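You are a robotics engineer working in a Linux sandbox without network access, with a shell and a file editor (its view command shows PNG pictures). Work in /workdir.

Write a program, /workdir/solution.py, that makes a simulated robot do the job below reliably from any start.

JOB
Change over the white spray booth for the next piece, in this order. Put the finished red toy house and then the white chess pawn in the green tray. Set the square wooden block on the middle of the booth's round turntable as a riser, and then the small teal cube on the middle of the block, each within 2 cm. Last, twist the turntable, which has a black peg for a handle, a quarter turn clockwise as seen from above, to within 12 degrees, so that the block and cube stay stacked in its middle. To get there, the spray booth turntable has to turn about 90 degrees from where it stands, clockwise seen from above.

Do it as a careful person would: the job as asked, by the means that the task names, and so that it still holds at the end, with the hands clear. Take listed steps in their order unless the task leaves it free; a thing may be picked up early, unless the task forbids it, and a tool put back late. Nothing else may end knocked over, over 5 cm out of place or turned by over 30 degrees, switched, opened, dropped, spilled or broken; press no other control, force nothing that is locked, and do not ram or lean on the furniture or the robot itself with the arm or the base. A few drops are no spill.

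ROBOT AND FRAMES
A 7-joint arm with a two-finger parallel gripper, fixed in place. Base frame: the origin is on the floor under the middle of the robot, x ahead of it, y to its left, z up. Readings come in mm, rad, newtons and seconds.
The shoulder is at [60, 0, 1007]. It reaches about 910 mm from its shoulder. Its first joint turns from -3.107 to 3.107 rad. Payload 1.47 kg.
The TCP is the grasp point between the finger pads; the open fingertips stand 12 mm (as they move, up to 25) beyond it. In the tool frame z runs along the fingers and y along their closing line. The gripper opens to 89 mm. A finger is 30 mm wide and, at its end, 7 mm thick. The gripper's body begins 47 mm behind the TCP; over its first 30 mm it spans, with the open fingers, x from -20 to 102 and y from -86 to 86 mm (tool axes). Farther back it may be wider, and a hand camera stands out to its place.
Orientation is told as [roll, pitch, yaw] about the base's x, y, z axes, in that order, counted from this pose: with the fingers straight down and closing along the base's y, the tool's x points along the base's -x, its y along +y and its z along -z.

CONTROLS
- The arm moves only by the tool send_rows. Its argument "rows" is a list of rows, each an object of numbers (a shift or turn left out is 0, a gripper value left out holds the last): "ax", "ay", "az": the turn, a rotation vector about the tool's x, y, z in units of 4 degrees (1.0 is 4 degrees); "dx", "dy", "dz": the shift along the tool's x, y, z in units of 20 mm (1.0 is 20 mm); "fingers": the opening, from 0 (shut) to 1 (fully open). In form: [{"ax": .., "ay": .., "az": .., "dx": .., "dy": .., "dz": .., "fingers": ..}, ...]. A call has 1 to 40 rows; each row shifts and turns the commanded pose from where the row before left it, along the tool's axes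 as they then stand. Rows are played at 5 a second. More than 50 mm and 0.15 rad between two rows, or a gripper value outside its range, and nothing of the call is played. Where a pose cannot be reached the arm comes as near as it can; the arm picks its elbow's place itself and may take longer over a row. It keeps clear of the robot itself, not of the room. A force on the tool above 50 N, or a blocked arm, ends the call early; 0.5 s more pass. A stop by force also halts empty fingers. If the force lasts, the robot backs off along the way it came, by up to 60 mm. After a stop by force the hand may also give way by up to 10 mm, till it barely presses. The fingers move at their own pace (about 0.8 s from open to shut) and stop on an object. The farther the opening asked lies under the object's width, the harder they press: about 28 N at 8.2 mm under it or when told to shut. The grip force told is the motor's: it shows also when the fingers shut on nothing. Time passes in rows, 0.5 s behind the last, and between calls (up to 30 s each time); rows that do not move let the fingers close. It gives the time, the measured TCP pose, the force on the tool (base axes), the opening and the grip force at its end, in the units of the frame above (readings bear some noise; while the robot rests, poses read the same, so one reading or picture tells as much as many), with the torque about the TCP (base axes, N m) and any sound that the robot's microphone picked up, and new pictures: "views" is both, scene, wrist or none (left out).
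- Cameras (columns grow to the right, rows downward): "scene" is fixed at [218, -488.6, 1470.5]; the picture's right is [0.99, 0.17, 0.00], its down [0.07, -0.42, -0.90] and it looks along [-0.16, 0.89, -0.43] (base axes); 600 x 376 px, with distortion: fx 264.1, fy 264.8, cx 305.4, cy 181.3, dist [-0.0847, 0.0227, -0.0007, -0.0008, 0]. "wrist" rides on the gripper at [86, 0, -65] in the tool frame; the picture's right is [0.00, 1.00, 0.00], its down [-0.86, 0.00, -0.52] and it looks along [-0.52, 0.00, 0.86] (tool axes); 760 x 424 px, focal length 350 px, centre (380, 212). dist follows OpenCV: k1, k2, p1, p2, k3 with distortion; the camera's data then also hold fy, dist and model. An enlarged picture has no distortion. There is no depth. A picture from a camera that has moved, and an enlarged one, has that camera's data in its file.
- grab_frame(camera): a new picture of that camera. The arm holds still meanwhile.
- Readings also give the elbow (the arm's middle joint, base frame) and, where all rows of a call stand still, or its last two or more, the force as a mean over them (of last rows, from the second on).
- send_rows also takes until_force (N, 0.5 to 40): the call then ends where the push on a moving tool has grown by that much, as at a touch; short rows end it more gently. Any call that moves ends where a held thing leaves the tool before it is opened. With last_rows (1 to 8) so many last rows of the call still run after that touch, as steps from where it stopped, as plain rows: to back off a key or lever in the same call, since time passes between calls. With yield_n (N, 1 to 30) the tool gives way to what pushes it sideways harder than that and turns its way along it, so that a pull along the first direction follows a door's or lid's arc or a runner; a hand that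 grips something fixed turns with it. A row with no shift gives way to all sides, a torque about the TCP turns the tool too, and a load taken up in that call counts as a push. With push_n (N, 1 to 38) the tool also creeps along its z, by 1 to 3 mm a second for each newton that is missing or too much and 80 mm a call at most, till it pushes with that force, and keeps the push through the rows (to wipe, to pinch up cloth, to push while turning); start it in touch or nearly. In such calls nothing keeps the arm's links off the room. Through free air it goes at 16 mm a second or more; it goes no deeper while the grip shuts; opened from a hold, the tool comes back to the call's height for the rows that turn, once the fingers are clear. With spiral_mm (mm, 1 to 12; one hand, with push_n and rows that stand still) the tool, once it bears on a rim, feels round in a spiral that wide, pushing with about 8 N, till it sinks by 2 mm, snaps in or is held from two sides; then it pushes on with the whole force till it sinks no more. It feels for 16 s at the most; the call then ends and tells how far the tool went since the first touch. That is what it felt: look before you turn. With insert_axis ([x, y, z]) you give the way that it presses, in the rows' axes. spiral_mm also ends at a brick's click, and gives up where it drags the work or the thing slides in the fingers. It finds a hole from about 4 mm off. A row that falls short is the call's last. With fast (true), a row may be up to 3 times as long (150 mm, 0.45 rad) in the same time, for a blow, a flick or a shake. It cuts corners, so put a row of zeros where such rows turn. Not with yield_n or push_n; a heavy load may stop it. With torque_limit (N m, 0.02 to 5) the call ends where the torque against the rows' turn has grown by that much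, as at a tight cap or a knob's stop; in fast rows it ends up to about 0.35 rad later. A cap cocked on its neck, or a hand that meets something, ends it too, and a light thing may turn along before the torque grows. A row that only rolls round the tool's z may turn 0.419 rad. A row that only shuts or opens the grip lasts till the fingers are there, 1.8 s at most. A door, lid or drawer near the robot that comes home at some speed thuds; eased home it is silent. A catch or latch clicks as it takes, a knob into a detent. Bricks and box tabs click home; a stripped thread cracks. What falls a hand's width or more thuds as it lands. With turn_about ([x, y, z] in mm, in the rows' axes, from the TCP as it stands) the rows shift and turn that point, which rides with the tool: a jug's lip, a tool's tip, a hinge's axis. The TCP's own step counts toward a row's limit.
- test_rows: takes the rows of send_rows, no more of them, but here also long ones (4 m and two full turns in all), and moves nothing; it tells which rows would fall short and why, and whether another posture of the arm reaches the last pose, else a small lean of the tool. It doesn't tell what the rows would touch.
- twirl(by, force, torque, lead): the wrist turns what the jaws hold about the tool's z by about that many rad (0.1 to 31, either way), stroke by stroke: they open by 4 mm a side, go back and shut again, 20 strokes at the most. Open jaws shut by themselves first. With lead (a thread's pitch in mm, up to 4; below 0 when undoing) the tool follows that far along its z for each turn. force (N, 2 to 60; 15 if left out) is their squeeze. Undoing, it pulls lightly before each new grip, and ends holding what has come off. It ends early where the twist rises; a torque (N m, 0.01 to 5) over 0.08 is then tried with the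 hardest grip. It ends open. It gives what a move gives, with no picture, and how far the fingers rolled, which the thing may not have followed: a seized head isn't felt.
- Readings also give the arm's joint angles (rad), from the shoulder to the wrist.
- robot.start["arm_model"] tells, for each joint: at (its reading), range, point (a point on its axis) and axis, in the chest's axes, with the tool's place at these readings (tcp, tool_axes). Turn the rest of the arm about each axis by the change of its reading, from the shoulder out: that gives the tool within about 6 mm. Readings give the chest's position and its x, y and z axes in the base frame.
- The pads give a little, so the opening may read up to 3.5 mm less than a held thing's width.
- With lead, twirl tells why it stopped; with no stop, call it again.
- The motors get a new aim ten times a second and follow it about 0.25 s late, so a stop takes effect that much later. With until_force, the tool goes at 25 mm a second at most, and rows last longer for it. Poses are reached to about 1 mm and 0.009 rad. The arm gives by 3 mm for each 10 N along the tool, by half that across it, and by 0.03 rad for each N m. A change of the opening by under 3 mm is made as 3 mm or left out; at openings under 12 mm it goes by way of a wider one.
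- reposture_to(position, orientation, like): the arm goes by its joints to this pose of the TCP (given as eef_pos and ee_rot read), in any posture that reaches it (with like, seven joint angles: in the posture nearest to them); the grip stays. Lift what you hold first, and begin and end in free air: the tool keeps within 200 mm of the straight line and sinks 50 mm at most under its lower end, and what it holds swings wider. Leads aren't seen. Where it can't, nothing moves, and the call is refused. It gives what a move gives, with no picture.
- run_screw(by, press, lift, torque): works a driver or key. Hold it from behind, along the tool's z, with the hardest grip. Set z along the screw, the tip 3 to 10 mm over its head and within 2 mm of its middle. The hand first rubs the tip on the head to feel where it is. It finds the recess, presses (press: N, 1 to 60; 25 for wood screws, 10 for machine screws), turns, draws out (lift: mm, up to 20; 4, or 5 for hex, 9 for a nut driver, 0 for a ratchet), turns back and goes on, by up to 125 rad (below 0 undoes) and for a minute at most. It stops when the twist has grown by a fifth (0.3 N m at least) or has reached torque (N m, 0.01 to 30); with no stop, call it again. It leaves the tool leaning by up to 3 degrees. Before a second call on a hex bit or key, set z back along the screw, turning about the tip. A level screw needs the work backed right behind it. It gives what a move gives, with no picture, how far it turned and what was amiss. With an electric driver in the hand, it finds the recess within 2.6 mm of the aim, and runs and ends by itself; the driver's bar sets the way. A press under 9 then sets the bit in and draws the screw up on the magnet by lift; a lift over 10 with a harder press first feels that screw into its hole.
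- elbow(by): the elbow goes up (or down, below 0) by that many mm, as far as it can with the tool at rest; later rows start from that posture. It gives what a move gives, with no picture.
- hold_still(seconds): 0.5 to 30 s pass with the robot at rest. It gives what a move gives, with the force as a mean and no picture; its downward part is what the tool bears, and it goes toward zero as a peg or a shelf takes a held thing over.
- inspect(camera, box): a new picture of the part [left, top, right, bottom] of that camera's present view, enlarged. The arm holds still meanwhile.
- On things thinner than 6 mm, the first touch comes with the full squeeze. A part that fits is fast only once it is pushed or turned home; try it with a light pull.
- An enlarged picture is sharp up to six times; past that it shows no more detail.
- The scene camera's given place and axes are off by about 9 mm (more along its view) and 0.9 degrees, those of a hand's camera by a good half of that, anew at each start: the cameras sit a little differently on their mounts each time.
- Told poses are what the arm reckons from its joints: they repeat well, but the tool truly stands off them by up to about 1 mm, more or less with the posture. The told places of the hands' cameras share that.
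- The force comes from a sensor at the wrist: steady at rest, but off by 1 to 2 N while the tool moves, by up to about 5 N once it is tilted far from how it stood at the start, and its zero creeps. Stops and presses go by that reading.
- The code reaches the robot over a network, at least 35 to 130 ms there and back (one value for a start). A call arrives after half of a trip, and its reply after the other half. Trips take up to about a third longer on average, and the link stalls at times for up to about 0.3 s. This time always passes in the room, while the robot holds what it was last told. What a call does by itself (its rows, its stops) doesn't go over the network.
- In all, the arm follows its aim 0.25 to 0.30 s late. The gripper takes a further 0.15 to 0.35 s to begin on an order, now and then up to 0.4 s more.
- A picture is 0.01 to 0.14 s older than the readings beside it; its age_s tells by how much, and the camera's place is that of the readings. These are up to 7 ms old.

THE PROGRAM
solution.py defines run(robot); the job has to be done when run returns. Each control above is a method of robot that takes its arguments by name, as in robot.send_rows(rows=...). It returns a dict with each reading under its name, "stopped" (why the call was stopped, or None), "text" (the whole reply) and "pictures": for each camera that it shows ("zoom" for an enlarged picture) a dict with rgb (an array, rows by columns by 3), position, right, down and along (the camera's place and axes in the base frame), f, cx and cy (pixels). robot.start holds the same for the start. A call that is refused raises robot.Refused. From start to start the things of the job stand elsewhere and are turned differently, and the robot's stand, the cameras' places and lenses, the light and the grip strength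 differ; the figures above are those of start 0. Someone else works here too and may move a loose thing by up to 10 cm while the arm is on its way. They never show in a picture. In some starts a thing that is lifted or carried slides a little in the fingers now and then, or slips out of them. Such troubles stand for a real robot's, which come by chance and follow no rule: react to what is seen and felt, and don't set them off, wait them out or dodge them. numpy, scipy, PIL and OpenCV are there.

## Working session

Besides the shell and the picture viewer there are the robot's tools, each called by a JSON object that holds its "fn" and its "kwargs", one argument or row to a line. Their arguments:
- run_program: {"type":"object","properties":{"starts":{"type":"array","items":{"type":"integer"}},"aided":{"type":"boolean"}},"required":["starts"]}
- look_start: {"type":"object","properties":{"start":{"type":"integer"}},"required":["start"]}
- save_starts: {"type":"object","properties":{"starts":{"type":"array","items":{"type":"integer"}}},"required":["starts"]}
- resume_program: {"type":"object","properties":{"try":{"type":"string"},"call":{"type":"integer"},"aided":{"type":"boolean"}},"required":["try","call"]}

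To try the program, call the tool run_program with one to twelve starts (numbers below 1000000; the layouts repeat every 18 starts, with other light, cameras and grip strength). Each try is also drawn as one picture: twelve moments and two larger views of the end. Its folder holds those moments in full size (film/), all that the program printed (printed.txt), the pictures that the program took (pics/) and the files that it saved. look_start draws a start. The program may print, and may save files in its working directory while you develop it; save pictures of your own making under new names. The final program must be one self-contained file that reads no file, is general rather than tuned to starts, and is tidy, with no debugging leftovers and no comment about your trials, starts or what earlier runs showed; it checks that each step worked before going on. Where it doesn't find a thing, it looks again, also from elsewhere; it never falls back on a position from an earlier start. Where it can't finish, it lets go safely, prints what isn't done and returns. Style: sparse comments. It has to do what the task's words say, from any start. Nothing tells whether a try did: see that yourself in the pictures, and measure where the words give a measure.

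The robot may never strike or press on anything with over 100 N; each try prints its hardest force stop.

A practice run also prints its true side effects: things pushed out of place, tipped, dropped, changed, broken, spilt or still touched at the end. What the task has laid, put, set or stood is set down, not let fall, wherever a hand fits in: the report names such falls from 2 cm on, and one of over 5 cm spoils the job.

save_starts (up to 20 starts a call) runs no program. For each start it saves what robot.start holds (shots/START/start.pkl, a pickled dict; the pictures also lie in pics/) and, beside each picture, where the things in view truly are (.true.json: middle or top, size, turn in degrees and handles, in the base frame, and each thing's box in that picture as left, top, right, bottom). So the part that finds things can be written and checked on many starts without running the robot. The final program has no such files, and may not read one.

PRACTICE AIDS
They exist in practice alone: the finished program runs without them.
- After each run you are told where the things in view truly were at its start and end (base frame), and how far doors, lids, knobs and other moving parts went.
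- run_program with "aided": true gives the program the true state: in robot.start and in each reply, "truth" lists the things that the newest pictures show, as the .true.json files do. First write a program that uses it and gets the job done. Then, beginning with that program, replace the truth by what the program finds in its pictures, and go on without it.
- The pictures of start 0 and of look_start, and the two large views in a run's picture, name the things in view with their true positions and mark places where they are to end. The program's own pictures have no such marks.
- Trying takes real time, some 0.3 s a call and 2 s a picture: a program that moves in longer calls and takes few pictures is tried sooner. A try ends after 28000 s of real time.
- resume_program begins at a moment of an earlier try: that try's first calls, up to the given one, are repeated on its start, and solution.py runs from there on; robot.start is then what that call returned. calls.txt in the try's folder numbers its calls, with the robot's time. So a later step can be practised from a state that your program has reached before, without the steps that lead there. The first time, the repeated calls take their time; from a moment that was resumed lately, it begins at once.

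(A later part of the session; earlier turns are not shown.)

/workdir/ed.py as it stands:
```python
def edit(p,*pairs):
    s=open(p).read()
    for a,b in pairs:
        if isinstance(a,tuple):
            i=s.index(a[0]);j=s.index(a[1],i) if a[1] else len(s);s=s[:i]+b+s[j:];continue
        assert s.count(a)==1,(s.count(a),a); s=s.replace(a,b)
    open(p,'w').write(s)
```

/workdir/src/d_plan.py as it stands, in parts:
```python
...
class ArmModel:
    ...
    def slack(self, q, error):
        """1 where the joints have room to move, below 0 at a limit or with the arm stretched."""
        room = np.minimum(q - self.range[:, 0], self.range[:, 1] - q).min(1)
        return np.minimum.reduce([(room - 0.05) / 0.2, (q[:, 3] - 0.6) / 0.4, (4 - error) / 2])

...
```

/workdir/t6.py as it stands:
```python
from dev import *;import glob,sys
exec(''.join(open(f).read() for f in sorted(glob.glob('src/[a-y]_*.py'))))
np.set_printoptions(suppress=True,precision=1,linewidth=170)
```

```bash
cd /workdir && cat src/a_geom.py src/b_view.py src/c_match.py
```

```text
"""Spray booth changeover: clear the turntable, stack block and cube on it, turn it."""
import itertools
from contextlib import suppress
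from dataclasses import dataclass

import cv2
import numpy as np
from scipy.spatial.transform import Rotation

UP = np.array([0.0, 0.0, 1.0])
DEG = np.pi / 180
FINGERS_DOWN = np.diag([-1.0, 1.0, -1.0])
OPEN = 88.9

# Sizes of the furniture in mm. The booth frame has its origin under the turntable's
# middle, u into the booth and v to the left.
BENCH_Z, BOOTH_Z, TABLE_Z, TRAY_FLOOR = 900.0, 906.0, 930.0, 3.0
BENCH_U, BENCH_V = -315.0, 480.0
BOOTH_U, BOOTH_V, BACK_U, HEADER_Z = -150.0, 280.0, 180.0, 1290.0
TABLE_R, PEG_ORBIT = 110.0, 90.0


class Failed(Exception):
    pass


def wrap(angle, period=2 * np.pi):
    return (angle + period / 2) % period - period / 2


def unit(v):
    return v / np.maximum(np.linalg.norm(v, axis=-1, keepdims=True), 1e-9)


def spin(angle):
    c, s = np.cos(angle), np.sin(angle)
    return np.array([[c, -s, 0], [s, c, 0], [0, 0, 1]])


def bearing(v):
    return float(np.arctan2(v[1], v[0]))


def tool_axes(heading, tilt):
    """Fingers leaning by tilt toward heading, closing level, with the camera uppermost."""
    ch, sh, ct, st = np.cos(heading), np.sin(heading), np.cos(tilt), np.sin(tilt)
    return np.stack([np.stack([ct * ch, ct * sh, st], -1),
                     np.stack([sh, -ch, 0 * sh], -1),
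                     np.stack([st * ch, st * sh, -ct], -1)], -1)


def fingertip(opening):
    """How far the fingertips stand beyond the TCP: they swing on 55 mm links."""
    return np.sqrt(55.0 ** 2 - (np.asarray(opening) / 2 - 9) ** 2) - 30


def cuboid(xs, ys, zs):
    return np.array(list(itertools.product(xs, ys, zs)), float)


def lathe(*rings, sides=16):
    a = np.arange(sides) * 2 * np.pi / sides
    return np.vstack([np.c_[r * np.cos(a), r * np.sin(a), np.full(sides, z)] for r, z in rings])


def rounded_rectangle(length, width, radius, z):
    a = np.linspace(0, np.pi / 2, 4)
    corner = np.c_[length / 2 - radius * (1 - np.cos(a)), width / 2 - radius * (1 - np.sin(a))]
    return np.vstack([cuboid((-x, x), (-y, y), [z]) for x, y in corner])


@dataclass(frozen=True)
class Booth:
    x: float
    y: float
    angle: float

    def base(self, u, v, z):
        return np.stack(np.broadcast_arrays(u, v, z), -1) @ spin(self.angle).T + [self.x, self.y, 0]

    def local(self, p):
        return (np.asarray(p) - [self.x, self.y, 0]) @ spin(self.angle)


# ---------------------------------------------------------------- seeing

def finger_parts(opening):
    tip, parts = fingertip(opening), []
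    for side in (-1, 1):
        for width, inner, outer, end in ((14, 0, 2, 1), (15, 1.6, 7, 0), (15, 1.6, 8.3, 14)):
            ys = side * (opening / 2 + np.array([inner, outer]))
            parts.append(cuboid((-width, width), ys, (tip - 45, tip - end)))
    return parts


def knuckle_parts(opening):
    tip, half = fingertip(opening), opening / 2
    return [np.vstack([cuboid((-16, 16), (side * half, side * (half + 20)), [tip - 32]),
                       cuboid((-16, 16), (0, side * (half + 50)), [tip - 68])]) for side in (-1, 1)]


def ramp(x, low, high):
    return np.clip((x - low) / (high - low), 0, 1)


def lookup(image, px):
    """Bilinear samples of an image at pixel positions of any shape."""
    flat = px.reshape(-1, 2).astype(np.float32)
    count = len(flat)
    flat = np.vstack([flat, np.zeros((-count % 512, 2), np.float32)]).reshape(-1, 512, 2)
    out = cv2.remap(image, flat, None, cv2.INTER_LINEAR)
    return out.reshape(-1, *image.shape[2:])[:count].reshape(px.shape[:-1] + image.shape[2:])


class View:
    """A picture with its camera, and the colour and edge maps made from it."""

    def __init__(self, picture, shift=0.0, white=(0.0, -0.04)):
        rgb = np.ascontiguousarray(picture["rgb"])
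        self.f, self.centre = picture["f"], np.array([picture["cx"], picture["cy"]]) - 0.5
        if picture.get("dist") is not None:
            k = np.array([[self.f, 0, self.centre[0]], [0, self.f, self.centre[1]], [0, 0, 1]])
            given = k.copy()
            given[1, 1] = picture.get("fy", self.f)
            rgb = cv2.undistort(rgb, given, np.array(picture["dist"], float), None, k)
        self.axes = np.array([picture["right"], picture["down"], picture["along"]], float)
        self.position = np.array(picture["position"], float) + shift
        self.rgb = cv2.GaussianBlur(rgb.astype(np.float32), (0, 0), 0.8)
        self.log = np.log(self.rgb + 6)
        self.light = self.rgb.mean(2)
        self.red = self.log[..., 0] - self.log[..., 1] - np.float32(white[0])
        self.blue = self.log[..., 2] - self.log[..., 1] - np.float32(white[1])
        self.clear = np.zeros(rgb.shape[:2], np.float32)
        self.clear[4:-4, 4:-4] = 1
        self.cache = {}

    def project(self, points):
        q = (points - self.position) @ self.axes.T
        return self.centre + self.f * q[..., :2] / np.maximum(q[..., 2:], 1.0)

    def on_plane(self, px, z):
        ray = (np.asarray(px) - self.centre) / self.f @ self.axes[:2] + self.axes[2]
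        return self.position + ray * (z - self.position[2]) / np.minimum(ray[..., 2:], -0.05)

    def scale(self, point):
        return self.f / max((point - self.position) @ self.axes[2], 1.0)

    def sees(self, points):
        return lookup(self.clear, self.project(points)) > 0.99

    def hide(self, parts, border):
        for part in parts:
            hull = cv2.convexHull(self.project(part).round().astype(np.int32))
            cv2.fillConvexPoly(self.clear, hull, 0)
            cv2.polylines(self.clear, [hull], True, 0, 2 * border + 1)

    def colour(self, name):
        """How well each pixel agrees with a named colour, from 0 to 1."""
        if name not in self.cache:
            red, blue, light = self.red, self.blue, self.light
            if name == "red":
                m = ramp(red, 0.4, 0.7) * ramp(blue, -0.55, -0.4)
            elif name == "teal":
                m = ramp(-red, 0.15, 0.45) * ramp(blue, -0.2, -0.08) * ramp(-blue, -0.33, -0.23)
            elif name == "green":
                m = ramp(-red, 0.08, 0.25) * ramp(-blue, 0.06, 0.18)
            elif name == "wood":
                m = ramp(red - blue, 0.08, 0.2) * ramp(red, -0.1, -0.02) * ramp(-red, -0.6, -0.45)
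                m = np.maximum(m, self.colour("teal"))  # the cube may stand on the block
            elif name == "white":
                m = (ramp(blue - red, -0.32, -0.18) * ramp(-np.abs(red), -0.3, -0.15)
                     * ramp(light, 25, 55))
            elif name == "black":
                around = cv2.dilate(cv2.GaussianBlur(light, (0, 0), 3), np.ones((45, 45)))
                m = ramp((around + 6) / (light + 6), 1.3, 1.8) * ramp(-light, -130, -90)
                m = m * ramp(-red, -0.7, -0.4)
            else:
                m = np.ones_like(light)
            self.cache[name] = m.astype(np.float32)
        return self.cache[name]

    def gradient(self, name):
        """Image gradient (d/dx and d/dy of three channels) that outlines a named colour."""
        vivid = name in ("red", "teal", "green")
        key = "edge " + (name if vivid else "light")
        if key not in self.cache:
            r, g, b = np.moveaxis(self.rgb, 2, 0)
            if vivid:
                lead = {"red": r - g, "teal": b - r, "green": g - (r + b) / 2}[name]
                lead = np.maximum(lead, 0)
                image = 0.5 * lead / (cv2.dilate(lead, np.ones((7, 7))) + 12)
                image = np.dstack([image, 0.6 * np.log(self.light + 15), 0 * image])
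            else:
                image = np.dstack([np.log(self.light + 15), self.red * 0.7, self.blue * 0.7])
            image = image.astype(np.float32)
            self.cache[key] = [cv2.Sobel(image, -1, *d, scale=1 / 8) for d in ((1, 0), (0, 1))]
        return self.cache[key]

    def edge(self, name, px, normals):
        """Strength of edges across the normals, less that of edges along them."""
        gx, gy = (lookup(g, px) for g in self.gradient(name))
        nx, ny = normals[..., :1], normals[..., 1:]
        across = np.linalg.norm(gx * nx + gy * ny, axis=-1)
        along = np.linalg.norm(gx * ny - gy * nx, axis=-1)
        return np.maximum(across - 0.7 * along, 0)


def bench_map(views, cell, half):
    """Plan of the bench: wood, white or other in three channels, zero where unseen."""
    grid = (np.mgrid[-half:half + 1, -half:half + 1][::-1] * cell).transpose(1, 2, 0)
    points = np.dstack([grid, np.full(grid.shape[:2], (BENCH_Z + BOOTH_Z) / 2)])
    labels = np.zeros(grid.shape[:2] + (3,), np.float32)
    for view in views:
        warm = (view.red - view.blue > 0.2) & (view.red < 0.4) & (view.red > -0.05)
        if not (warm & (view.clear > 0)).any():
            continue
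        level = np.percentile(view.light[warm & (view.clear > 0)], 80)
        wood = warm & (view.light > 0.5 * level)
        white = (np.abs(view.red - view.blue) < 0.2) & (view.light > 0.75 * level)
        image = np.dstack([wood, white, ~wood & ~white]) * view.clear[..., None]
        labels += lookup(image.astype(np.float32), view.project(points))
    return labels / np.maximum(labels.sum(2, keepdims=True), 1)


def find_booth(views):
    """The booth's pose, from the straight edge where its white floor meets the wooden bench."""
    cell, half = 3.0, 380
    labels = bench_map(views, cell, half)
    wood, white = (cv2.dilate((labels[..., k] > 0.5).astype(np.uint8), np.ones((5, 5)))
                   for k in (0, 1))
    lines = cv2.HoughLines(wood & white, 2, DEG, 70)
    if lines is None:
        return None
    points = (np.argwhere(wood & white)[:, ::-1] - half) * cell
    u, v = np.mgrid[-435:-80:10, -800:801:10]
    model = np.zeros(u.shape + (3,))
    model[u < BENCH_U - 25] = -0.5, -0.5, 0
    model[(u > BENCH_U) & (u < BOOTH_U)] = 0.5, -1, -0.5
    best = (0.0, None)
    for rho, theta in lines[:40, 0]:
        normal = np.array([np.cos(theta), np.sin(theta)])
        offset = (rho - half * normal.sum()) * cell
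        for tolerance in (10, 8, 7):
            near = points[np.abs(points @ normal - offset) < tolerance]
            normal = np.linalg.eigh(np.cov(near.T))[1][:, 0]
            normal *= np.sign(normal @ near.mean(0))
            offset = normal @ near.mean(0)
        side = np.array([-normal[1], normal[0]])
        guess = Booth(*((offset - BOOTH_U) * normal + np.median(near @ side) * side), bearing(normal))
        seen = lookup(labels, guess.base(u, v, 0)[..., :2] / cell + half)
        before, behind = (seen[np.abs(u[:, 0] - BOOTH_U - d) < 6].mean(0) for d in (-15, 12))
        evidence = before[:, 0] * behind[:, 1] - behind[:, 0]
        windows = np.convolve(evidence, np.ones(int(BOOTH_V / 5) + 1), "same")
        score = windows.max() * np.sum(model * seen) if windows.max() > 12 else 0
        if score > best[0]:
            middle = v[0, windows > windows.max() - 1].mean()
            best = score, Booth(*guess.base(0, middle, 0)[:2], guess.angle)
    return best[1]


class Rest:
    """A kind of thing in one of the attitudes in which it can lie on a level top."""

    def __init__(self, parts, period, grips=(), roll=0.0, pitch=0.0):
        turn = Rotation.from_euler("xy", [roll, pitch], degrees=True).as_matrix()
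        points = np.vstack(parts) @ turn.T
        low, high = points.min(0), points.max(0)
        origin = np.r_[(low + high)[:2] / 2, low[2]]
        self.parts = [part @ turn.T - origin for part in parts]
        self.size, self.period = high - low, period * DEG
        self.grips = [(bearing(turn @ axis), width, turn @ point - origin, cost)
                      for axis, width, point, cost in grips if abs((turn @ axis)[2]) < 0.2]


@dataclass(frozen=True)
class Kind:
    name: str
    colour: str
    rests: tuple
    flat_top: bool = False


def make_kinds():
    """Shapes are lists of convex parts; a grip is (closing axis, width, point, cost)."""
    x, y, z = np.eye(3)
    gable = [(-20, 0), (20, 0), (20, 26), (0, 44), (-20, 26)]
    house = [np.array([[a, b, c] for a, c in gable for b in (-16, 16)], float),
             cuboid((6.5, 13.5), (-3.5, 3.5), (30, 44))]
    walls = [(y, 32, 18 * z, 0), (x, 40, 15 * z, 0), (z, 44, 22 * z, 1.5)]
    pawn = [lathe((15, 0), (15, 5), (9, 10)), lathe((9, 10), (5.5, 30)),
            lathe((5.5, 30), (10, 33), (5, 35)), lathe((5, 35), (8, 41), (8, 46), (1, 51))]
    block = [cuboid((-30, 30), (-30, 30), (-15, 15))]
    sides = [(x, 60, 0 * z, 0), (y, 60, 0 * z, 0)]
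    cube = [cuboid((-12.5, 12.5), (-12.5, 12.5), (-12.5, 12.5))]
    tray = np.vstack([rounded_rectangle(187, 118, 18, 0), rounded_rectangle(199, 130, 18, 34)])
    table = lathe((TABLE_R, 0), (TABLE_R, 10), sides=48)
    return (
        Kind("house", "red", (Rest(house, 360, walls), Rest(house, 360, walls, pitch=90),
                              Rest(house, 360, walls, pitch=-90), Rest(house, 360, walls, roll=90),
                              Rest(house, 360, walls, pitch=-138))),
        Kind("pawn", "white", (
            Rest(pawn, 0, [(y, 20, 34 * z, 0)]),
            Rest(pawn, 360, [(y, 30, 8 * z, 0), (z, 52, 25 * z, 1.5)], pitch=99))),
        Kind("block", "wood", (Rest(block, 90, sides), Rest(block, 180, sides, pitch=90)), True),
        Kind("cube", "teal", (Rest(cube, 90, [(x, 25, 0 * z, 0), (y, 25, 0 * z, 0)]),)),
        Kind("tray", "green", (Rest([tray], 180),)),
        Kind("peg", "black", (Rest([lathe((8, 0), (8, 30))], 0, [(y, 17, 23 * z, 0)]),), True),
        Kind("turntable", "any", (Rest([table], 0),), True))


HOUSE, PAWN, BLOCK, CUBE, TRAY, PEG, TABLE = make_kinds()


@dataclass
class Thing:
    kind: Kind
    rest: Rest
    position: np.ndarray
    yaw: float = 0.0
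    score: float = 0.0
    share: float = 1.0

    def merit(self):
        return self.score * min(1, self.share + 0.25) + 0.08 * (self.rest is self.kind.rests[0])

    def parts(self):
        return [part @ spin(self.yaw).T + self.position for part in self.rest.parts]

    def middle(self):
        return self.position + UP * self.rest.size[2] / 2

    def top(self):
        return self.position[2] + self.rest.size[2]

    def local(self, points):
        return (points - self.position) @ spin(self.yaw)

    def covers(self, points, inset=0.0):
        return np.all(np.abs(self.local(points)[..., :2]) < self.rest.size[:2] / 2 - inset, -1)


def outline(view, parts, count, flat_top=False):
    """Points on the outline of convex parts, their normals in the picture, and inner points."""
    if flat_top:
        parts = [parts[0], parts[0][parts[0][:, 2] > parts[0][:, 2].max() - 0.1]]
    hulls = []
    for part in parts:
        px = view.project(part)
        order = cv2.convexHull(px.astype(np.float32), returnPoints=False)[:, 0]
        step = np.roll(px[order], -1, 0) - px[order]
        hulls.append((part[order], px[order], unit(step[:, ::-1] * [1, -1]), np.hypot(*step.T)))
    spacing = sum(hull[3].sum() for hull in hulls) / (count * len(hulls) ** 0.5)
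    points, normals, inner = [], [], []
    for k, (corners, _, normal, length) in enumerate(hulls):
        ends = np.cumsum(length)
        at = np.arange(min(spacing, ends[-1]) / 2, ends[-1], spacing)
        side = np.searchsorted(ends, at)
        share = ((ends[side] - at) / length[side])[:, None]
        p = share * corners[side] + (1 - share) * corners[(side + 1) % len(corners)]
        keep = np.ones(len(p), bool)
        for j, (_, px, other, _) in enumerate(hulls):
            if j != k and not (flat_top and k == 0):
                depth = np.max(np.sum((view.project(p)[:, None] - px) * other, 2), 1)
                keep &= depth < -0.5 if flat_top else depth > 0.2 * np.sign(k - j)
        points.append(p[keep])
        normals.append(normal[side[keep]])
        middle = corners.mean(0)
        inner += [middle + 0.78 * (p[::2] - middle), middle + 0.4 * (p[1::4] - middle)]
    return np.vstack(points), np.vstack(normals), np.vstack(inner)


def edge_step(view, colour, points, normals, motions, reach):
    """The amounts of the given motions that bring outline points onto the nearest edges."""
    px = view.project(points)
    offsets = np.linspace(-reach, reach, 4 * reach + 1)
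    probes = px[:, None] + offsets[:, None] * normals[:, None]
    strength = view.edge(colour, probes, normals[:, None]) * (lookup(view.clear, probes) > 0.99)
    peak = np.argmax(strength * np.exp(-0.7 * (offsets / reach) ** 2), 1)
    near = (np.abs(offsets - offsets[peak, None]) < 1.6) * strength ** 3 + 1e-15
    miss = near @ offsets / near.sum(1)
    weight = ramp(strength[np.arange(len(px)), peak], 0.006, 0.04) * view.sees(points)
    slopes = np.stack([np.sum((view.project(points + m) - px) * normals, 1) for m in motions], 1)
    step = np.zeros(len(motions))
    for tolerance in (reach, reach / 2, 1.0):
        w = weight / (1 + ((miss - slopes @ step) / tolerance) ** 2)
        step = np.linalg.solve(slopes.T * w @ slopes + 0.3 * np.eye(len(step)), slopes.T * w @ miss)
    return step


def match_score(view, kind, parts):
    """From 0 to 1: sharp edges with the right colour within; and the outline's share in view."""
    points, normals, inner = outline(view, parts, 120, kind.flat_top)
    seen, filled = view.sees(points), view.sees(inner)
    if seen.mean() < 0.45 or not filled.any():
        return 0.0, 0.0
    probes = view.project(points)[:, None] + np.array([-1, 0, 1, -4, 4])[:, None] * normals[:, None]
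    strength = view.edge(kind.colour, probes, normals[:, None])
    sharp = ramp(strength[:, :3].max(1) - strength[:, 3:].mean(1), 0.004, 0.025)
    fill = lookup(view.colour(kind.colour), view.project(inner[filled])).mean()
    return float(sharp[seen].mean() * ramp(fill, 0.2, 0.85)), float(seen.mean())


def refine(view, thing, reaches=(6, 4, 2, 2)):
    kind, thing = thing.kind, Thing(thing.kind, thing.rest, thing.position.copy(), thing.yaw)
    radius = np.linalg.norm(thing.rest.size[:2]) / 2
    for reach in reaches:
        points, normals, _ = outline(view, thing.parts(), 120, kind.flat_top)
        turning = np.cross(UP, points - thing.position) / radius * (thing.rest.period > 0)
        step = edge_step(view, kind.colour, points, normals, [*np.eye(3)[:2], turning], reach)
        thing.position[:2] += step[:2]
        thing.yaw += step[2] / radius
    thing.score, thing.share = match_score(view, kind, thing.parts())
    return thing


def search(view, kind, rests, support, spots):
    """The best matches of a kind among candidate places, whose heights come from support."""
    key = "coarse " + kind.colour
    if key not in view.cache:
        angles = np.arange(8) * np.pi / 8
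        grid = np.mgrid[:view.clear.shape[0], :view.clear.shape[1]][::-1].transpose(1, 2, 0)
        maps = [view.edge(kind.colour, grid, np.array([np.cos(a), np.sin(a)])) for a in angles]
        maps = [cv2.dilate(ramp(m, 0.008, 0.035).astype(np.float32), np.ones((4, 4))) for m in maps]
        view.cache[key] = np.where(view.clear > 0, np.stack(maps), 0.35)
    edges, colour = view.cache[key], np.where(view.clear > 0, view.colour(kind.colour), 0.55)
    limit = np.array(view.clear.shape[::-1]) - 1

    def pixels(points, places):
        return np.clip(view.project(places[:, None] + points).round(), 0, limit).astype(int).T

    spots = np.c_[spots[:, :2], support(kind, spots)]
    spots = spots[np.isfinite(spots[:, 2])]
    found = []
    for rest in rests:
        height = np.vstack(rest.parts)[:, 2].mean()
        core = lathe((0.2 * rest.size.min(), height), sides=5)
        places = spots[view.sees(spots + UP * height)]
        if not len(places):
            continue
        x, y = pixels(core, places)
        places = places[colour[y, x].mean(0) > 0.45]
        cells = np.unique(np.floor(places / [60, 60, 15]), axis=0, return_inverse=True)[1].ravel()
        turn = 6.0 / np.linalg.norm(rest.size[:2])
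        for cell in np.unique(cells):
            group, best = places[cells == cell], Thing(kind, rest, None, score=-1)
            middle = group.mean(0)
            for yaw in np.arange(0, max(rest.period, turn), turn):
                parts = Thing(kind, rest, middle, yaw).parts()
                points, normals, inner = outline(view, parts, 40, kind.flat_top)
                bins = np.round(np.arctan2(*normals.T[::-1]) * 8 / np.pi).astype(int) % 8
                x, y = pixels(points - middle, group)
                score = edges[bins[:, None], y, x].mean(0)
                x, y = pixels(inner[::2] - middle, group)
                score *= ramp(colour[y, x].mean(0), 0.2, 0.85)
                if score.max() > best.score:
                    best = Thing(kind, rest, group[score.argmax()], yaw, score.max())
            found.append(best)
    found.sort(key=lambda thing: -thing.score)
    return sorted((refine(view, thing) for thing in found[:8]), key=Thing.merit, reverse=True)


def camera_shift(view, position, axes, opening):
    """How far the hand's camera sits from its told place, judged by the fingertips it sees."""
    def tips(offset):
        parts = [(part - offset) @ axes.T + position for part in finger_parts(opening)]
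        points, normals, _ = outline(view, parts, 500)
        keep = ((points - position) @ axes + offset)[:, 2] > fingertip(opening) - 24
        return points[keep], normals[keep]

    def contrast(points, normals, gap):
        px, level = view.project(points), view.log[..., 1].copy()
        return ramp(lookup(level, px + gap * normals) - lookup(level, px - gap * normals), 0, 0.5)

    points, normals = tips(0)
    offsets = cuboid(*[np.arange(-14, 14.1, 2)] * 3)
    offset = offsets[contrast(points - (offsets @ axes.T)[:, None], normals, 5).mean(1).argmax()]
    for reach in (8, 5, 3, 2):
        offset = offset - edge_step(view, "any", *tips(offset), axes.T, reach)
    return offset, float(contrast(*tips(offset), 2).mean())
```

```bash
cd /workdir && cat fake.py z_dev.py mk.sh ed.py
```

```text
# kinematic stand-in for planner stress tests
exec(open('/workdir/t6.py').read())
import time,collections
NM={'toy house':HOUSE,'chess pawn':PAWN,'wooden block':BLOCK,'test cube':CUBE,'green tray':TRAY}
LAY={}
def layout(s):
    T={}
    for k in range(s%18,72,18): T.update(load(k)[1])
    return T
class Fake:
    class Refused(Exception): pass
    def __init__(s,start,scene):
        s.start=start;s.A=ArmModel(start);s.q=np.array([start['joint angles']]);s.w=OPEN;s.scene=scene;s.min=dict(gap=999,q6=9,err=0,elb=0);s.rowsn=0;s.hops=0;s.refused=0;s.where={}
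    def reply(s,stopped=None):
        t,R,P,_=s.A.forward(s.q)
        return {'eef_pos':t[0],'ee_rot':Rotation.from_matrix(R[0]@FINGERS_DOWN).as_euler('xyz'),'joint angles':s.q[0],'gripper_width':s.w,'stopped':stopped,'text':'every row is in reach'}
    def rec(s,err):
        fl,wa=furniture_boxes(s.scene.booth,0);B=s.A.balls(s.q);B[...,4]=0;B[...,5]=1000;g=ease(B,fl+wa)[0]*1000
        t,R,_,_=s.A.forward(s.q);hb=hand_balls(s.w)[0];hb[:,:3]=hb[:,:3]@R[0].T+t[0];hb[:,4]=0;hb[:,5]=1000;g=min(g,ease(hb[None],wa)[0]*1000+15)
        for k,v in (('gap',g),('q6',s.q[0,5]),('err',-err)):
            if v<s.min[k]: s.min[k]=v;s.where[k]=s.phase
    def play(s,rows,rec=True):
        t,R,_,_=s.A.forward(s.q);p,R=t[0],R[0];worst=0
        for r in rows:
            if 'fingers' in r: s.w=r['fingers']*OPEN or s.gw;continue
            p=p+R@[r['dx'],r['dy'],r['dz']]*20;R=R@Rotation.from_rotvec(np.array([r['ax'],r['ay'],r['az']])*4*DEG).as_matrix()
            assert np.linalg.norm([r['dx'],r['dy'],r['dz']])<2.5 and np.linalg.norm([r['ax'],r['ay'],r['az']])*4*DEG<.15
            keep=tool_axes;globals()['tool_axes']=lambda *a:R[None]
            s.q,e=s.A.track(s.q,np.r_[p,0,0][None],4);globals()['tool_axes']=keep;s.q=np.clip(s.q,s.A.range[:,0],s.A.range[:,1]);worst=max(worst,e[0])
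            if rec: s.rec(e[0]);s.rowsn+=1
        return worst
    def send_rows(s,rows,until_force=None):
        if until_force==4: s.play(rows[:len(rows)*16//30]);return s.reply('touch')
        s.play(rows);return s.reply()
    def reposture_to(s,position,orientation,like):
        Q=np.linspace(s.q[0],like,12);B=s.A.balls(Q)[:,4:7];P=s.A.forward(Q)[0]
        if np.hypot(B[...,0]+120,B[...,1]-170).min()<90 or P[:,2].min()<min(P[0,2],P[-1,2])-50: s.refused+=1;raise s.Refused('no way')
        for q in Q[1:]: s.q=q[None];s.rec(0)
        s.hops+=1
        return s.reply()
    def hold_still(s,seconds): return s.reply()
def trial(seed):
    rng=np.random.default_rng(seed);s=seed%72;d,_=load(s);T=layout(s);c,a=booth(T);sc=Scene(Booth(*c,a));sc.doubt=0
    sc.things[TABLE]=Thing(TABLE,TABLE.rests[0],np.r_[c,920.]);sc.things[PEG]=Thing(PEG,PEG.rests[0],sc.booth.base(0,-90,930.))
    for n,k in NM.items(): t=T[n];sc.things[k]=Thing(k,k.rests[0],np.array([*t['centre'][:2],t['foot_top_z'][0]],float),t['yaw']*DEG)
    moved=''
    if seed>=18:
        k=[HOUSE,PAWN,BLOCK,CUBE,TRAY][rng.integers(5)];t=sc.things[k]
        for _ in range(200):
            n=Thing(k,t.rest,t.position+spin(rng.uniform(0,7))[:,0]*rng.uniform(30,100),rng.uniform(0,7) if k is not TRAY else t.yaw+rng.normal()*.2)
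            P=np.vstack(n.parts());z=sc.support(TRAY if k is TRAY else k,P if k is not TRAY else n.position[None]+cuboid((-40,40),(-40,40),[0]))
            B=thing_balls(n);B[:,4]=3;B[:,5]=4
            if np.all(np.abs(z-t.position[2])<1) and ease(B[None],[b for b in sc.boxes([k])+furniture_boxes(sc.booth,0)[1]+furniture_boxes(sc.booth,0)[0] if b[7]>t.position[2]+1])[0]>0 and not (k is TRAY and any(n.covers(o.position,-45) for o in sc.things.values() if o is not t)):
                sc.things[k]=n;moved=f"{k.name}{sc.booth.local(n.position)[:2].round()}";break
    F=Fake(d,sc);J=Job(F);F.job=J;F.phase='survey';log=[];truth=dict(sc.things)
    def observe(least=0):
        if J.lost>={TABLE}: J.scene.things.update(truth);J.scene.booth=sc.booth;J.scene.doubt=0;J.lost.clear()
        J.lost.clear();J.seen=set(J.scene.things);J.checked|=J.seen
    J.observe=observe
    take=J.take
    def mytake(kind,choose):
        F.phase='take '+kind.name
        def ch(t):
            g=choose(t)
            if g: F.gw=g.width;ch.g=g
            return g
        try: r=take(kind,ch)
        except Setback as e: log.append(f"[{kind.name}: {e}]");raise
        log.append(f"{kind.name[0:2]} h{(r.pose[3]-F.A.radial(r.pose))/DEG:.0f}t{r.pose[4]/DEG:.0f} {r.cost:.1f}");F.phase='after '+kind.name;return r
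    J.take=mytake
    place=J.place
    def myplace():
        try: place()
        except Setback as e: log.append(f"[place: {e}]");raise
    J.place=myplace
    t0=time.process_time();ok='ok'
    try: J.work()
    except Failed as e: ok='FAIL '+str(e)
    m=F.min
    flag=ok!='ok' or m['gap']<15 or m['q6']<0 or m['err']<-3 or any('[' in l for l in log) or F.refused or J.planner.shunned
    return flag,f"{seed} {ok} {moved} gap {m['gap']:.0f}@{F.where.get('gap')} q6 {m['q6']:.2f}@{F.where.get('q6')} err {-m['err']:.0f} rows {F.rowsn} hops {F.hops} ref {F.refused} shun {len(J.planner.shunned)} {time.process_time()-t0:.0f}s | "+' | '.join(log[:9])
if __name__=='__main__':
    from multiprocessing import Pool
    with Pool(2) as p:
        n=0
        for flag,l in p.imap(trial,range(int(sys.argv[1]),int(sys.argv[2]))):
            n+=flag
            if flag or len(sys.argv)>3: print(l,flush=True)
    print('flagged',n)


# ---- DEV
import time as _time, traceback as _tb
np.set_printoptions(suppress=True, precision=1, linewidth=200)
_NM = {'toy house': HOUSE, 'chess pawn': PAWN, 'wooden block': BLOCK, 'test cube': CUBE, 'green tray': TRAY}
_G = dict(truth={}, n=0, pics=0)
def _fp(p):
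    b = _G['job'].scene.booth
    return f"{b.local(p[:3]).round()} h{np.degrees(p[3]-b.angle):.0f} t{np.degrees(p[4]):.0f}"
class _Robot:
    def __init__(s, r): s._r = r; s.start = r.start; s.Refused = r.Refused; s._t(r.start)
    def _t(s, rep):
        for t in rep.get('truth') or []: _G['truth'][t['name']] = t; _G['fresh'].add(t['name'])
    def __getattr__(s, k):
        f = getattr(s._r, k)
        def g(**a):
            _G['n'] += 1
            if _G['n'] > 600: raise RuntimeError('too many calls')
            try: rep = f(**a)
            except s.Refused as e: print('!! REFUSED', k, e, np.round(a.get('like', []), 2).tolist()); raise
            if k == 'grab_frame': _G['fresh'] = set()
            s._t(rep)
            _G['calls'].append((k, a, {x: y for x, y in rep.items() if x not in ('pictures', 'truth')}))
            if k == 'grab_frame' or k == 'inspect': _G['pics'] += 1
            if k == 'test_rows' and 'every row is in reach' not in rep['text']: print('   test_rows:', rep['text'][:300])
            if k in ('send_rows', 'reposture_to'):
                o = {x: y for x, y in a.items() if x == 'until_force'}
                print(f"   #{_G['n']} {k} n={len(a.get('rows', []))} {o} t={rep['t']} z={rep['eef_pos'][2]} w={rep['gripper_width']} F={rep['wrist_force']} q={np.round(rep['joint angles'], 2).tolist()}", (rep['stopped'] or '')[:60], *[('\n!! LEANT ' + l) for l in rep['text'].splitlines() if 'leant' in l])
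            return rep
        return g
def _wrap(cls, name, pre=None, post=None):
    f = getattr(cls, name)
    def g(self, *a, **k):
        if pre: pre(self, *a, **k)
        t = _time.process_time()
        try: r = f(self, *a, **k)
        except Setback as e:
            if not getattr(e, 'told', 0): print('!! SETBACK', name, e); e.told = 1
            raise
        if post: post(self, r, _time.process_time() - t, *a, **k)
        return r
    setattr(cls, name, g)
def _obs(j, r, dt, *a):
    T = _G['truth']; l = f"  pic{_G['pics']} {dt:.1f}s"
    for k in j.seen:
        if CHEAT: l += ' ' + k.name; continue
        t = j.scene.things[k]; l += f" | {k.name}{k.rests.index(t.rest) or ''} {t.score:.2f}{'' if t.share > .95 else f'/{t.share:.1f}'} {j.scene.booth.local(t.position).round().astype(int)}"
        tr = None
        for n, kk in _NM.items():
            if kk is k and n in T: tr = np.array(T[n]['centre'][:2]); yaw = T[n]['yaw']
        if 'spray booth turntable' in T:
            if k is TABLE: tr = np.array(T['spray booth turntable']['pivot'][:2])
            if k is PEG: tr = np.array(T['spray booth turntable']['handles'][0][:2])
        if tr is not None:
            l += f" e{j.scene.booth.local(np.r_[t.position[:2] - tr + [j.scene.booth.x, j.scene.booth.y], 0])[:2]}"
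            if t.rest.period: l += f" {np.degrees(wrap(t.yaw - yaw * DEG, min(np.pi, t.rest.period))):.0f}"
    print(l)
import pickle as _pk, copy as _cp
CHEAT = __CHEAT__
_real_picture = Hand.picture
def _picture(h):
    _G['fresh'] = set()
    pic = _real_picture(h); j = _G['job']
    ser = lambda t: (t.kind.name, t.kind.rests.index(t.rest), t.position.copy(), t.yaw)
    _G['data'].append(dict(n=_G['pics'], pic={k: v for k, v in pic.items() if k != 'rgb'}, position=h.position, axes=h.axes, width=h.width, pose=h.pose,
        held=h.grip and ser(h.grip.thing_at(h.pose)), truth=_cp.deepcopy(_G['truth']), fresh=set(_G['fresh']), booth=j.scene and (j.scene.booth.x, j.scene.booth.y, j.scene.booth.angle),
        things=j.scene and [ser(t) for t in j.scene.things.values()], lost=[k.name for k in j.lost], shifts=list(j.camera_shifts)))
    return pic
Hand.picture = _picture
def _cheat(j, least=0):
    view = j.view(j.hand.picture()); T = _G['truth']; sc = j.scene; j.seen = set()
    if 'spray booth turntable' in T:
        t = T['spray booth turntable']; sc.booth = Booth(*t['pivot'][:2], sc.booth.angle); sc.doubt = 0.0
        sc.things[TABLE] = Thing(TABLE, TABLE.rests[0], np.array([*t['pivot'][:2], 920.]))
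        if 'spray booth turntable' in _G['fresh']:
            sc.things[PEG] = Thing(PEG, PEG.rests[0], np.array([*t['handles'][0][:2], 930.])); j.seen |= {TABLE, PEG}
    for n, k in _NM.items():
        if n in _G['fresh'] and not (j.hand.grip and j.hand.grip.thing.kind is k):
            t = T[n]; z = t['foot_top_z']
            if t.get('tilt', 0) > 8 and not (k is CUBE and abs(wrap(t['tilt'], 90)) < 8):
                print('!! TIPPED', t); j.tumbled.add(k); m = j.match(view, k, np.array(t['centre']), 16, 0.3)
                if m: sc.things[k] = m; j.seen.add(k)
                continue
            sc.things[k] = Thing(k, k.rests[0], np.array([*t['centre'][:2], z[0]], float), t['yaw'] * DEG); j.seen.add(k)
    j.lost -= j.seen; j.checked |= j.seen
    return view
if CHEAT: Job.observe = _cheat
_wrap(Job, 'observe', post=_obs)
_wrap(Job, 'go', pre=lambda j, g: print('  go', _fp(g)), post=lambda j, r, dt, g: dt > 2 and print(f'   planned {dt:.1f}s'))
for _n in ('pick', 'place', 'find'): _wrap(Job, _n, pre=lambda j, k=None, _n=_n: print(_n.upper(), (k or j.hand.grip.thing.kind).name))
_wrap(Job, 'turn_table', pre=lambda j: print('TURN', np.degrees(wrap(j.goal_angle - j.peg_angle()))))
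_wrap(Job, 'survey', post=lambda j, r, dt: print('SURVEY', j.scene.booth, np.degrees(j.scene.booth.angle), 'goal', np.degrees(j.goal_angle - j.scene.booth.angle), 'shifts', len(j.camera_shifts), np.round(np.median(j.camera_shifts or [np.zeros(3)], 0), 1)))
_wrap(Job, '__init__', post=lambda j, r, dt, rob: _G.update(job=j))
_wrap(Planner, 'best_grip', post=lambda p, g, dt, *a: g and print(f'  grip {_fp(g.pose)} w{g.width} o{g.opening} cost {g.cost:.2f} {dt:.1f}s'))
_run = run
def run(robot):
    _G.update(truth={}, n=0, pics=0, fresh=set(), data=[], calls=[('start', {}, {x: y for x, y in robot.start.items() if x not in ('pictures', 'truth')})])
    import io, contextlib
    buf = io.StringIO()
    try:
        with contextlib.redirect_stdout(buf): _run(_Robot(robot))
    except Exception: buf.write(_tb.format_exc())
    _pk.dump(_G['data'], open('data.pkl', 'wb'))
    _pk.dump(_G['calls'], open('calls.pkl', 'wb'))
    open('log.txt', 'w').write(buf.getvalue())
    L = buf.getvalue().splitlines()
    print('; '.join([l[3:70].replace('SETBACK', '') for l in L if l.startswith(('!!', 'Not', 'Stopped', 'Traceback'))][:8]))
    print(f"calls {_G['n']} pics {_G['pics']} cpu {_time.process_time():.0f}")
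#!/bin/bash
cd /workdir; cat src/[a-y]_*.py > solution.py
case "$1" in final) ;; cheat) sed 's/__CHEAT__/True/' z_dev.py >> solution.py;; *) sed 's/__CHEAT__/False/' z_dev.py >> solution.py;; esac
python3 -m py_compile solution.py
def edit(p,*pairs):
    s=open(p).read()
    for a,b in pairs:
        if isinstance(a,tuple):
            i=s.index(a[0]);j=s.index(a[1],i) if a[1] else len(s);s=s[:i]+b+s[j:];continue
        assert s.count(a)==1,(s.count(a),a); s=s.replace(a,b)
    open(p,'w').write(s)
```

```bash
cd /workdir && export OMP_NUM_THREADS=1 OPENBLAS_NUM_THREADS=1 && python3 - <<'E'
from ed import edit
edit('src/d_plan.py',("        return np.minimum.reduce([(room - 0.05) / 0.2, (q[:, 3] - 0.6) / 0.4, (4 - error) / 2])","        return np.minimum(np.minimum((room - 0.05) / 0.2, (q[:, 3] - 0.6) / 0.4), (4 - error) / 2)"))
E
./mk.sh; cat t6.py | head -30; time python3 fake.py 0 18 all
```

```text
from dev import *;import glob,sys
exec(''.join(open(f).read() for f in sorted(glob.glob('src/[a-y]_*.py'))))
np.set_printoptions(suppress=True,precision=1,linewidth=170)Traceback (most recent call last):
  File "/workdir/fake.py", line 87, in <module>
    n+=flag
TypeError: unsupported operand type(s) for +=: 'int' and 'list'

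real	0m5.322s
user	0m9.838s
sys	0m0.291s
```

```bash
cd /workdir && export OMP_NUM_THREADS=1 OPENBLAS_NUM_THREADS=1 && sed -i 's/n+=flag/n+=bool(flag)/' fake.py && time python3 fake.py 0 18 all
```

```text
0 ok  gap 22@after house q6 0.17@after peg err 0 rows 430 hops 25 ref 0 shun 0 5s | ho h-9t35 0.3 | pa h-43t35 0.1 | bl h35t35 0.1 | cu h86t45 0.3 | pe h39t35 0.1 | pe h70t40 0.2
1 ok  gap 17@take peg q6 0.16@after house err 0 rows 430 hops 19 ref 0 shun 0 4s | ho h-6t35 0.3 | pa h47t35 0.1 | bl h-41t40 0.1 | cu h42t45 0.2 | pe h14t35 0.3 | pe h11t30 0.1
2 ok  gap 23@take peg q6 0.23@after peg err 0 rows 424 hops 20 ref 0 shun 0 5s | ho h-22t35 0.1 | pa h-39t35 0.1 | bl h-22t35 0.1 | cu h-24t50 0.3 | pe h26t35 0.2 | pe h23t35 0.1
3 ok  gap 17@take house q6 0.26@take peg err 0 rows 412 hops 17 ref 0 shun 0 4s | ho h8t30 0.2 | pa h9t25 0.0 | bl h-24t35 0.1 | cu h70t45 0.2 | pe h7t35 0.3 | pe h19t35 0.1
4 ok  gap 16@after pawn q6 0.20@after peg err 0 rows 426 hops 21 ref 0 shun 0 5s | ho h-28t35 0.6 | pa h-30t25 0.0 | bl h40t40 0.1 | cu h31t50 0.2 | pe h25t35 0.2 | pe h21t35 0.1
5 ok  gap 22@after pawn q6 0.21@after peg err 0 rows 412 hops 28 ref 0 shun 0 5s | ho h37t35 0.1 | pa h-37t40 0.1 | bl h44t40 0.1 | cu h-37t50 0.2 | pe h21t35 0.4 | pe h17t35 0.1
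6 ok  gap 23@take peg q6 0.20@after peg err 0 rows 421 hops 28 ref 0 shun 0 5s | ho h52t40 0.2 | pa h-32t25 0.0 | bl h-33t40 0.1 | cu h79t45 0.3 | pe h29t35 0.3 | pe h42t35 0.3
7 ok  gap 17@take house q6 0.23@after peg err 0 rows 426 hops 24 ref 0 shun 0 5s | ho h-18t30 0.1 | pa h15t25 0.0 | bl h42t40 0.1 | cu h-87t45 0.3 | pe h26t35 0.2 | pe h23t35 0.1
8 ok  gap 23@take peg q6 0.16@after house err 0 rows 420 hops 31 ref 0 shun 0 5s | ho h3t35 0.4 | pa h-7t20 0.0 | bl h79t40 0.2 | cu h-33t50 0.2 | pe h25t35 0.3 | pe h21t35 0.1
9 ok  gap 20@after house q6 0.10@after pawn err 0 rows 437 hops 23 ref 0 shun 0 5s | ho h-17t35 0.1 | pa h94t40 0.3 | bl h14t35 0.3 | cu h93t45 0.3 | pe h36t35 0.2 | pe h20t35 0.1
10 ok  gap 23@take peg q6 0.22@after peg err 0 rows 441 hops 35 ref 0 shun 0 6s | ho h-19t35 0.1 | pa h-35t35 0.1 | bl h-33t35 0.1 | cu h-81t45 0.3 | pe h26t35 0.1 | pe h26t35 0.0
11 ok  gap 23@take peg q6 0.20@take pawn err 0 rows 426 hops 21 ref 0 shun 0 4s | ho h-8t35 0.3 | pa h41t25 0.0 | bl h-45t35 0.1 | cu h-26t50 0.2 | pe h26t35 0.2 | pe h23t35 0.1
12 ok  gap 23@take peg q6 0.22@after peg err 0 rows 427 hops 24 ref 0 shun 0 5s | ho h9t35 0.3 | pa h29t30 0.0 | bl h83t40 0.2 | cu h25t50 0.3 | pe h25t35 0.3 | pe h22t35 0.1
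13 ok  gap 17@take house q6 0.20@after peg err 0 rows 435 hops 28 ref 0 shun 1 6s | ho h-21t30 0.1 | [pawn: the way was not free] | pa h-47t45 0.2 | bl h18t35 0.2 | cu h-86t50 0.4 | pe h25t35 0.2 | pe h21t35 0.1
14 ok  gap 23@take peg q6 0.20@after peg err 0 rows 406 hops 23 ref 0 shun 0 5s | ho h45t40 0.1 | pa h-14t15 0.0 | bl h68t35 0.1 | cu h42t45 0.2 | pe h24t35 0.2 | pe h38t35 0.1
15 ok  gap 19@take house q6 -0.09@take pawn err 0 rows 444 hops 36 ref 0 shun 0 5s | ho h22t30 0.0 | pa h32t35 0.1 | bl h59t35 0.1 | cu h-72t45 0.2 | pe h39t35 0.2 | pe h54t35 0.1
16 ok  gap 17@take peg q6 0.21@after peg err 0 rows 437 hops 24 ref 0 shun 0 5s | ho h-12t30 0.1 | pa h-65t35 0.1 | bl h-23t35 0.1 | cu h-96t45 0.3 | pe h29t35 0.2 | pe h11t30 0.1
17 ok  gap 23@take peg q6 0.22@after peg err 0 rows 403 hops 19 ref 0 shun 0 4s | ho h-27t35 0.3 | pa h19t25 0.0 | bl h86t40 0.2 | cu h40t45 0.2 | pe h30t35 0.2 | pe h28t35 0.0
flagged 2
real	0m46.340s
user	1m26.845s
sys	0m1.488s
```

{"fn": "run_program", "kwargs": {
  "starts": [0,6,15,5],
  "aided": true
}}

```text
start 0: the program ran to its end; ended at 1709 s after 600 calls; force stops 0; side effects: sample pawn on the floor; sample pawn was dropped, not set down; chess pawn was let fall 56 cm into its place; picture: runs/025_start0/film.png
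truly, at the start (base frame, mm): toy house middle [619.0, 312.0, 952.0], turned -70.0 degrees; green tray middle [227.0, 513.0, 917.0], turned -42.0 degrees; chess pawn middle [396.0, 202.0, 925.0], turned 64.0 degrees; wooden block middle [218.0, 296.0, 915.0], turned -174.0 degrees; spray booth turntable top top [573.0, 290.0, 930.0], turned -45.0 degrees; test cube middle [276.0, 185.0, 912.0], turned 125.0 degrees; spray booth turntable middle [574.0, 289.0, 923.0], turned to -0.0 degrees (shut 0.0, open 360.0); spray booth fan switch middle [603.0, 9.0, 1327.0], turned to -0.0 degrees (shut 0.0, open 50.0); primer sprayer trigger middle [689.0, -53.0, 1066.0], turned to -0.0 degrees (shut 0.0, open 20.0); primer sprayer middle [710.0, -74.0, 1006.0], turned -45.0 degrees
truly, at the end (base frame, mm): toy house middle [208.0, 522.0, 926.0], turned -54.0 degrees; green tray middle [227.0, 513.0, 917.0], turned -42.0 degrees; wooden block middle [215.0, 296.0, 915.0], turned -177.0 degrees; spray booth turntable top top [573.0, 290.0, 930.0], turned -45.0 degrees; test cube middle [276.0, 185.0, 912.0], turned 125.0 degrees; spray booth turntable middle [574.0, 289.0, 923.0], turned to -0.0 degrees (shut 0.0, open 360.0); primed drawer middle [380.0, 309.0, 719.0], slid to 0.0 (shut 0.0, open 380.0); primer sprayer trigger middle [689.0, -53.0, 1066.0], turned to -0.0 degrees (shut 0.0, open 20.0); spray booth fan switch middle [603.0, 9.0, 1327.0], turned to -0.0 degrees (shut 0.0, open 50.0)
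truly, parts that move: spray booth turntable turns from 0 (shut) to 360 (open) degrees: -0 at the start, -0 to -0 on the way, -0 at the end; spray booth fan switch turns from 0 (shut) to 50 (open) degrees: -0 at the start, -0 to -0 on the way, -0 at the end; primer sprayer trigger turns from 0 (shut) to 20 (open) degrees: -0 at the start, -0 to -0 on the way, -0 at the end; primed drawer slides from 0 (shut) to 380 (open) mm: 0 at the start, 0 to 0 on the way, 0 at the end; moulds drawer slides from 0 (shut) to 380 (open) mm: 0 at the start, 0 to 0 on the way, 0 at the end; heat press power switch turns from 0 (shut) to 50 (open) degrees: -0 at the start, -0 to -0 on the way, -0 at the end
 go the pawn slipped out;  go the pawn slipped out;  pick the pawn was missed;  pick the pawn was missed;  pick the pawn was missed; REFUSED reposture_to it found no way there; nothing moved [-1.57, -;  go the way was not free;  pick the pawn was missed
calls 601 pics 147 cpu 957

start 6: the program ran to its end; ended at 280 s after 154 calls; force stops 0; side effects: none; picture: runs/025_start6/film.png
truly, at the start (base frame, mm): toy house middle [604.0, 164.0, 952.0], turned -112.0 degrees; green tray middle [444.0, 489.0, 917.0], turned 58.0 degrees; chess pawn middle [402.0, -191.0, 925.0], turned -16.0 degrees; wooden block middle [393.0, 233.0, 915.0], turned -88.0 degrees; spray booth turntable top top [660.0, 100.0, 930.0], turned -90.0 degrees; test cube middle [403.0, 157.0, 912.0], turned 12.0 degrees; spray booth turntable middle [660.0, 99.0, 923.0], turned to -0.0 degrees (shut 0.0, open 360.0); spray booth fan switch middle [483.0, -120.0, 1327.0], turned to -0.0 degrees (shut 0.0, open 50.0); primer sprayer trigger middle [500.0, -287.0, 1066.0],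 turned to -0.0 degrees (shut 0.0, open 20.0); primer sprayer middle [500.0, -317.0, 1006.0], turned -90.0 degrees
truly, at the end (base frame, mm): toy house middle [422.0, 454.0, 926.0], turned -101.0 degrees; green tray middle [444.0, 489.0, 917.0], turned 58.0 degrees; chess pawn middle [463.0, 523.0, 929.0], turned 63.0 degrees; spray booth turntable middle [659.0, 100.0, 923.0], turned to -89.6 degrees (shut 0.0, open 360.0); primed drawer middle [537.0, 249.0, 719.0], slid to 0.0 (shut 0.0, open 380.0)
truly, parts that move: spray booth turntable turns from 0 (shut) to 360 (open) degrees: -0 at the start, -89.8 to -0 on the way, -89.6 at the end; spray booth fan switch turns from 0 (shut) to 50 (open) degrees: -0 at the start, -0 to -0 on the way, -0 at the end; primer sprayer trigger turns from 0 (shut) to 20 (open) degrees: -0 at the start, -0 to -0 on the way, -0 at the end; primed drawer slides from 0 (shut) to 380 (open) mm: 0 at the start, 0 to 0 on the way, 0 at the end; moulds drawer slides from 0 (shut) to 380 (open) mm: 0 at the start, 0 to 0 on the way, 0 at the end
REFUSED reposture_to it found no way there; nothing moved [-0.2, -1; REFUSED reposture_to it found no way there; nothing moved [-0.2, -1
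calls 154 pics 23 cpu 35

start 15: the program ran to its end; ended at 352 s after 186 calls; force stops 0; side effects: cube tipped; picture: runs/025_start15/film.png
truly, at the start (base frame, mm): toy house middle [539.0, 242.0, 952.0], turned 49.0 degrees; green tray middle [243.0, 508.0, 917.0], turned 50.0 degrees; chess pawn middle [530.0, 90.0, 925.0], turned 102.0 degrees; wooden block middle [264.0, 258.0, 915.0], turned -70.0 degrees; spray booth turntable top top [573.0, 290.0, 930.0], turned -45.0 degrees; test cube middle [285.0, 169.0, 912.0], turned 57.0 degrees; spray booth turntable middle [574.0, 289.0, 923.0], turned to 0.0 degrees (shut 0.0, open 360.0); spray booth fan switch middle [603.0, 9.0, 1327.0], turned to -0.0 degrees (shut 0.0, open 50.0); primer sprayer trigger middle [672.0, -36.0, 1066.0], turned to -0.0 degrees (shut 0.0, open 20.0); primer sprayer middle [693.0, -57.0, 1006.0], turned -45.0 degrees
truly, at the end (base frame, mm): toy house middle [214.0, 473.0, 926.0], turned 53.0 degrees; green tray middle [243.0, 508.0, 917.0], turned 50.0 degrees; chess pawn middle [268.0, 539.0, 929.0], turned 121.0 degrees; wooden block middle [573.0, 291.0, 945.0], turned 149.0 degrees; spray booth turntable top top [573.0, 290.0, 930.0], turned -136.0 degrees; test cube middle [572.0, 290.0, 972.0], turned -121.0 degrees; spray booth turntable middle [572.0, 289.0, 923.0], turned to -91.3 degrees (shut 0.0, open 360.0); primed drawer middle [380.0, 309.0, 719.0], slid to 0.0 (shut 0.0, open 380.0); hand brush middle [0.0, 778.0, 939.0], turned 50.0 degrees
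truly, parts that move: spray booth turntable turns from 0 (shut) to 360 (open) degrees: 0 at the start, -91.3 to 0 on the way, -91.3 at the end; spray booth fan switch turns from 0 (shut) to 50 (open) degrees: -0 at the start, -0 to -0 on the way, -0 at the end; primer sprayer trigger turns from 0 (shut) to 20 (open) degrees: -0 at the start, -0 to -0 on the way, -0 at the end; primed drawer slides from 0 (shut) to 380 (open) mm: 0 at the start, 0 to 0 on the way, 0 at the end; moulds drawer slides from 0 (shut) to 380 (open) mm: 0 at the start, 0 to 0 on the way, 0 at the end
 go the block slipped out;  go the cube slipped out
calls 186 pics 27 cpu 58

start 5: the program ran to its end; ended at 274 s after 159 calls; force stops 0; side effects: none; picture: runs/025_start5/film.png
truly, at the start (base frame, mm): toy house middle [285.0, 581.0, 952.0], turned -165.0 degrees; green tray middle [-21.0, 754.0, 917.0], turned -98.0 degrees; chess pawn middle [201.0, 472.0, 925.0], turned 128.0 degrees; wooden block middle [56.0, 572.0, 915.0], turned 134.0 degrees; spray booth turntable top top [361.0, 573.0, 930.0], turned -45.0 degrees; test cube middle [108.0, 450.0, 912.0], turned -42.0 degrees; spray booth turntable middle [362.0, 572.0, 923.0], turned to 0.0 degrees (shut 0.0, open 360.0); spray booth fan switch middle [391.0, 292.0, 1327.0], turned to -0.0 degrees (shut 0.0, open 50.0); primer sprayer trigger middle [473.0, 234.0, 1066.0], turned to -0.0 degrees (shut 0.0, open 20.0); primer sprayer middle [494.0, 213.0, 1006.0], turned -45.0 degrees
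truly, at the end (base frame, mm): toy house middle [-28.0, 711.0, 926.0], turned 168.0 degrees; green tray middle [-20.0, 755.0, 917.0], turned -98.0 degrees; chess pawn middle [-15.0, 792.0, 929.0], turned 62.0 degrees; wooden block middle [362.0, 574.0, 945.0], turned 2.0 degrees; spray booth turntable top top [361.0, 573.0, 930.0], turned -135.0 degrees; test cube middle [361.0, 574.0, 972.0], turned -88.0 degrees; spray booth turntable middle [360.0, 572.0, 923.0], turned to -90.1 degrees (shut 0.0, open 360.0); primed drawer middle [168.0, 591.0, 719.0], slid to 0.0 (shut 0.0, open 380.0)
truly, parts that move: spray booth turntable turns from 0 (shut) to 360 (open) degrees: 0 at the start, -90.1 to 0.1 on the way, -90.1 at the end; spray booth fan switch turns from 0 (shut) to 50 (open) degrees: -0 at the start, -0 to -0 on the way, -0 at the end; primer sprayer trigger turns from 0 (shut) to 20 (open) degrees: -0 at the start, -0 to -0 on the way, -0 at the end; primed drawer slides from 0 (shut) to 380 (open) mm: 0 at the start, 0 to 0 on the way, 0 at the end; moulds drawer slides from 0 (shut) to 380 (open) mm: 0 at the start, 0 to 0 on the way, 0 at the end

calls 159 pics 22 cpu 37
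```

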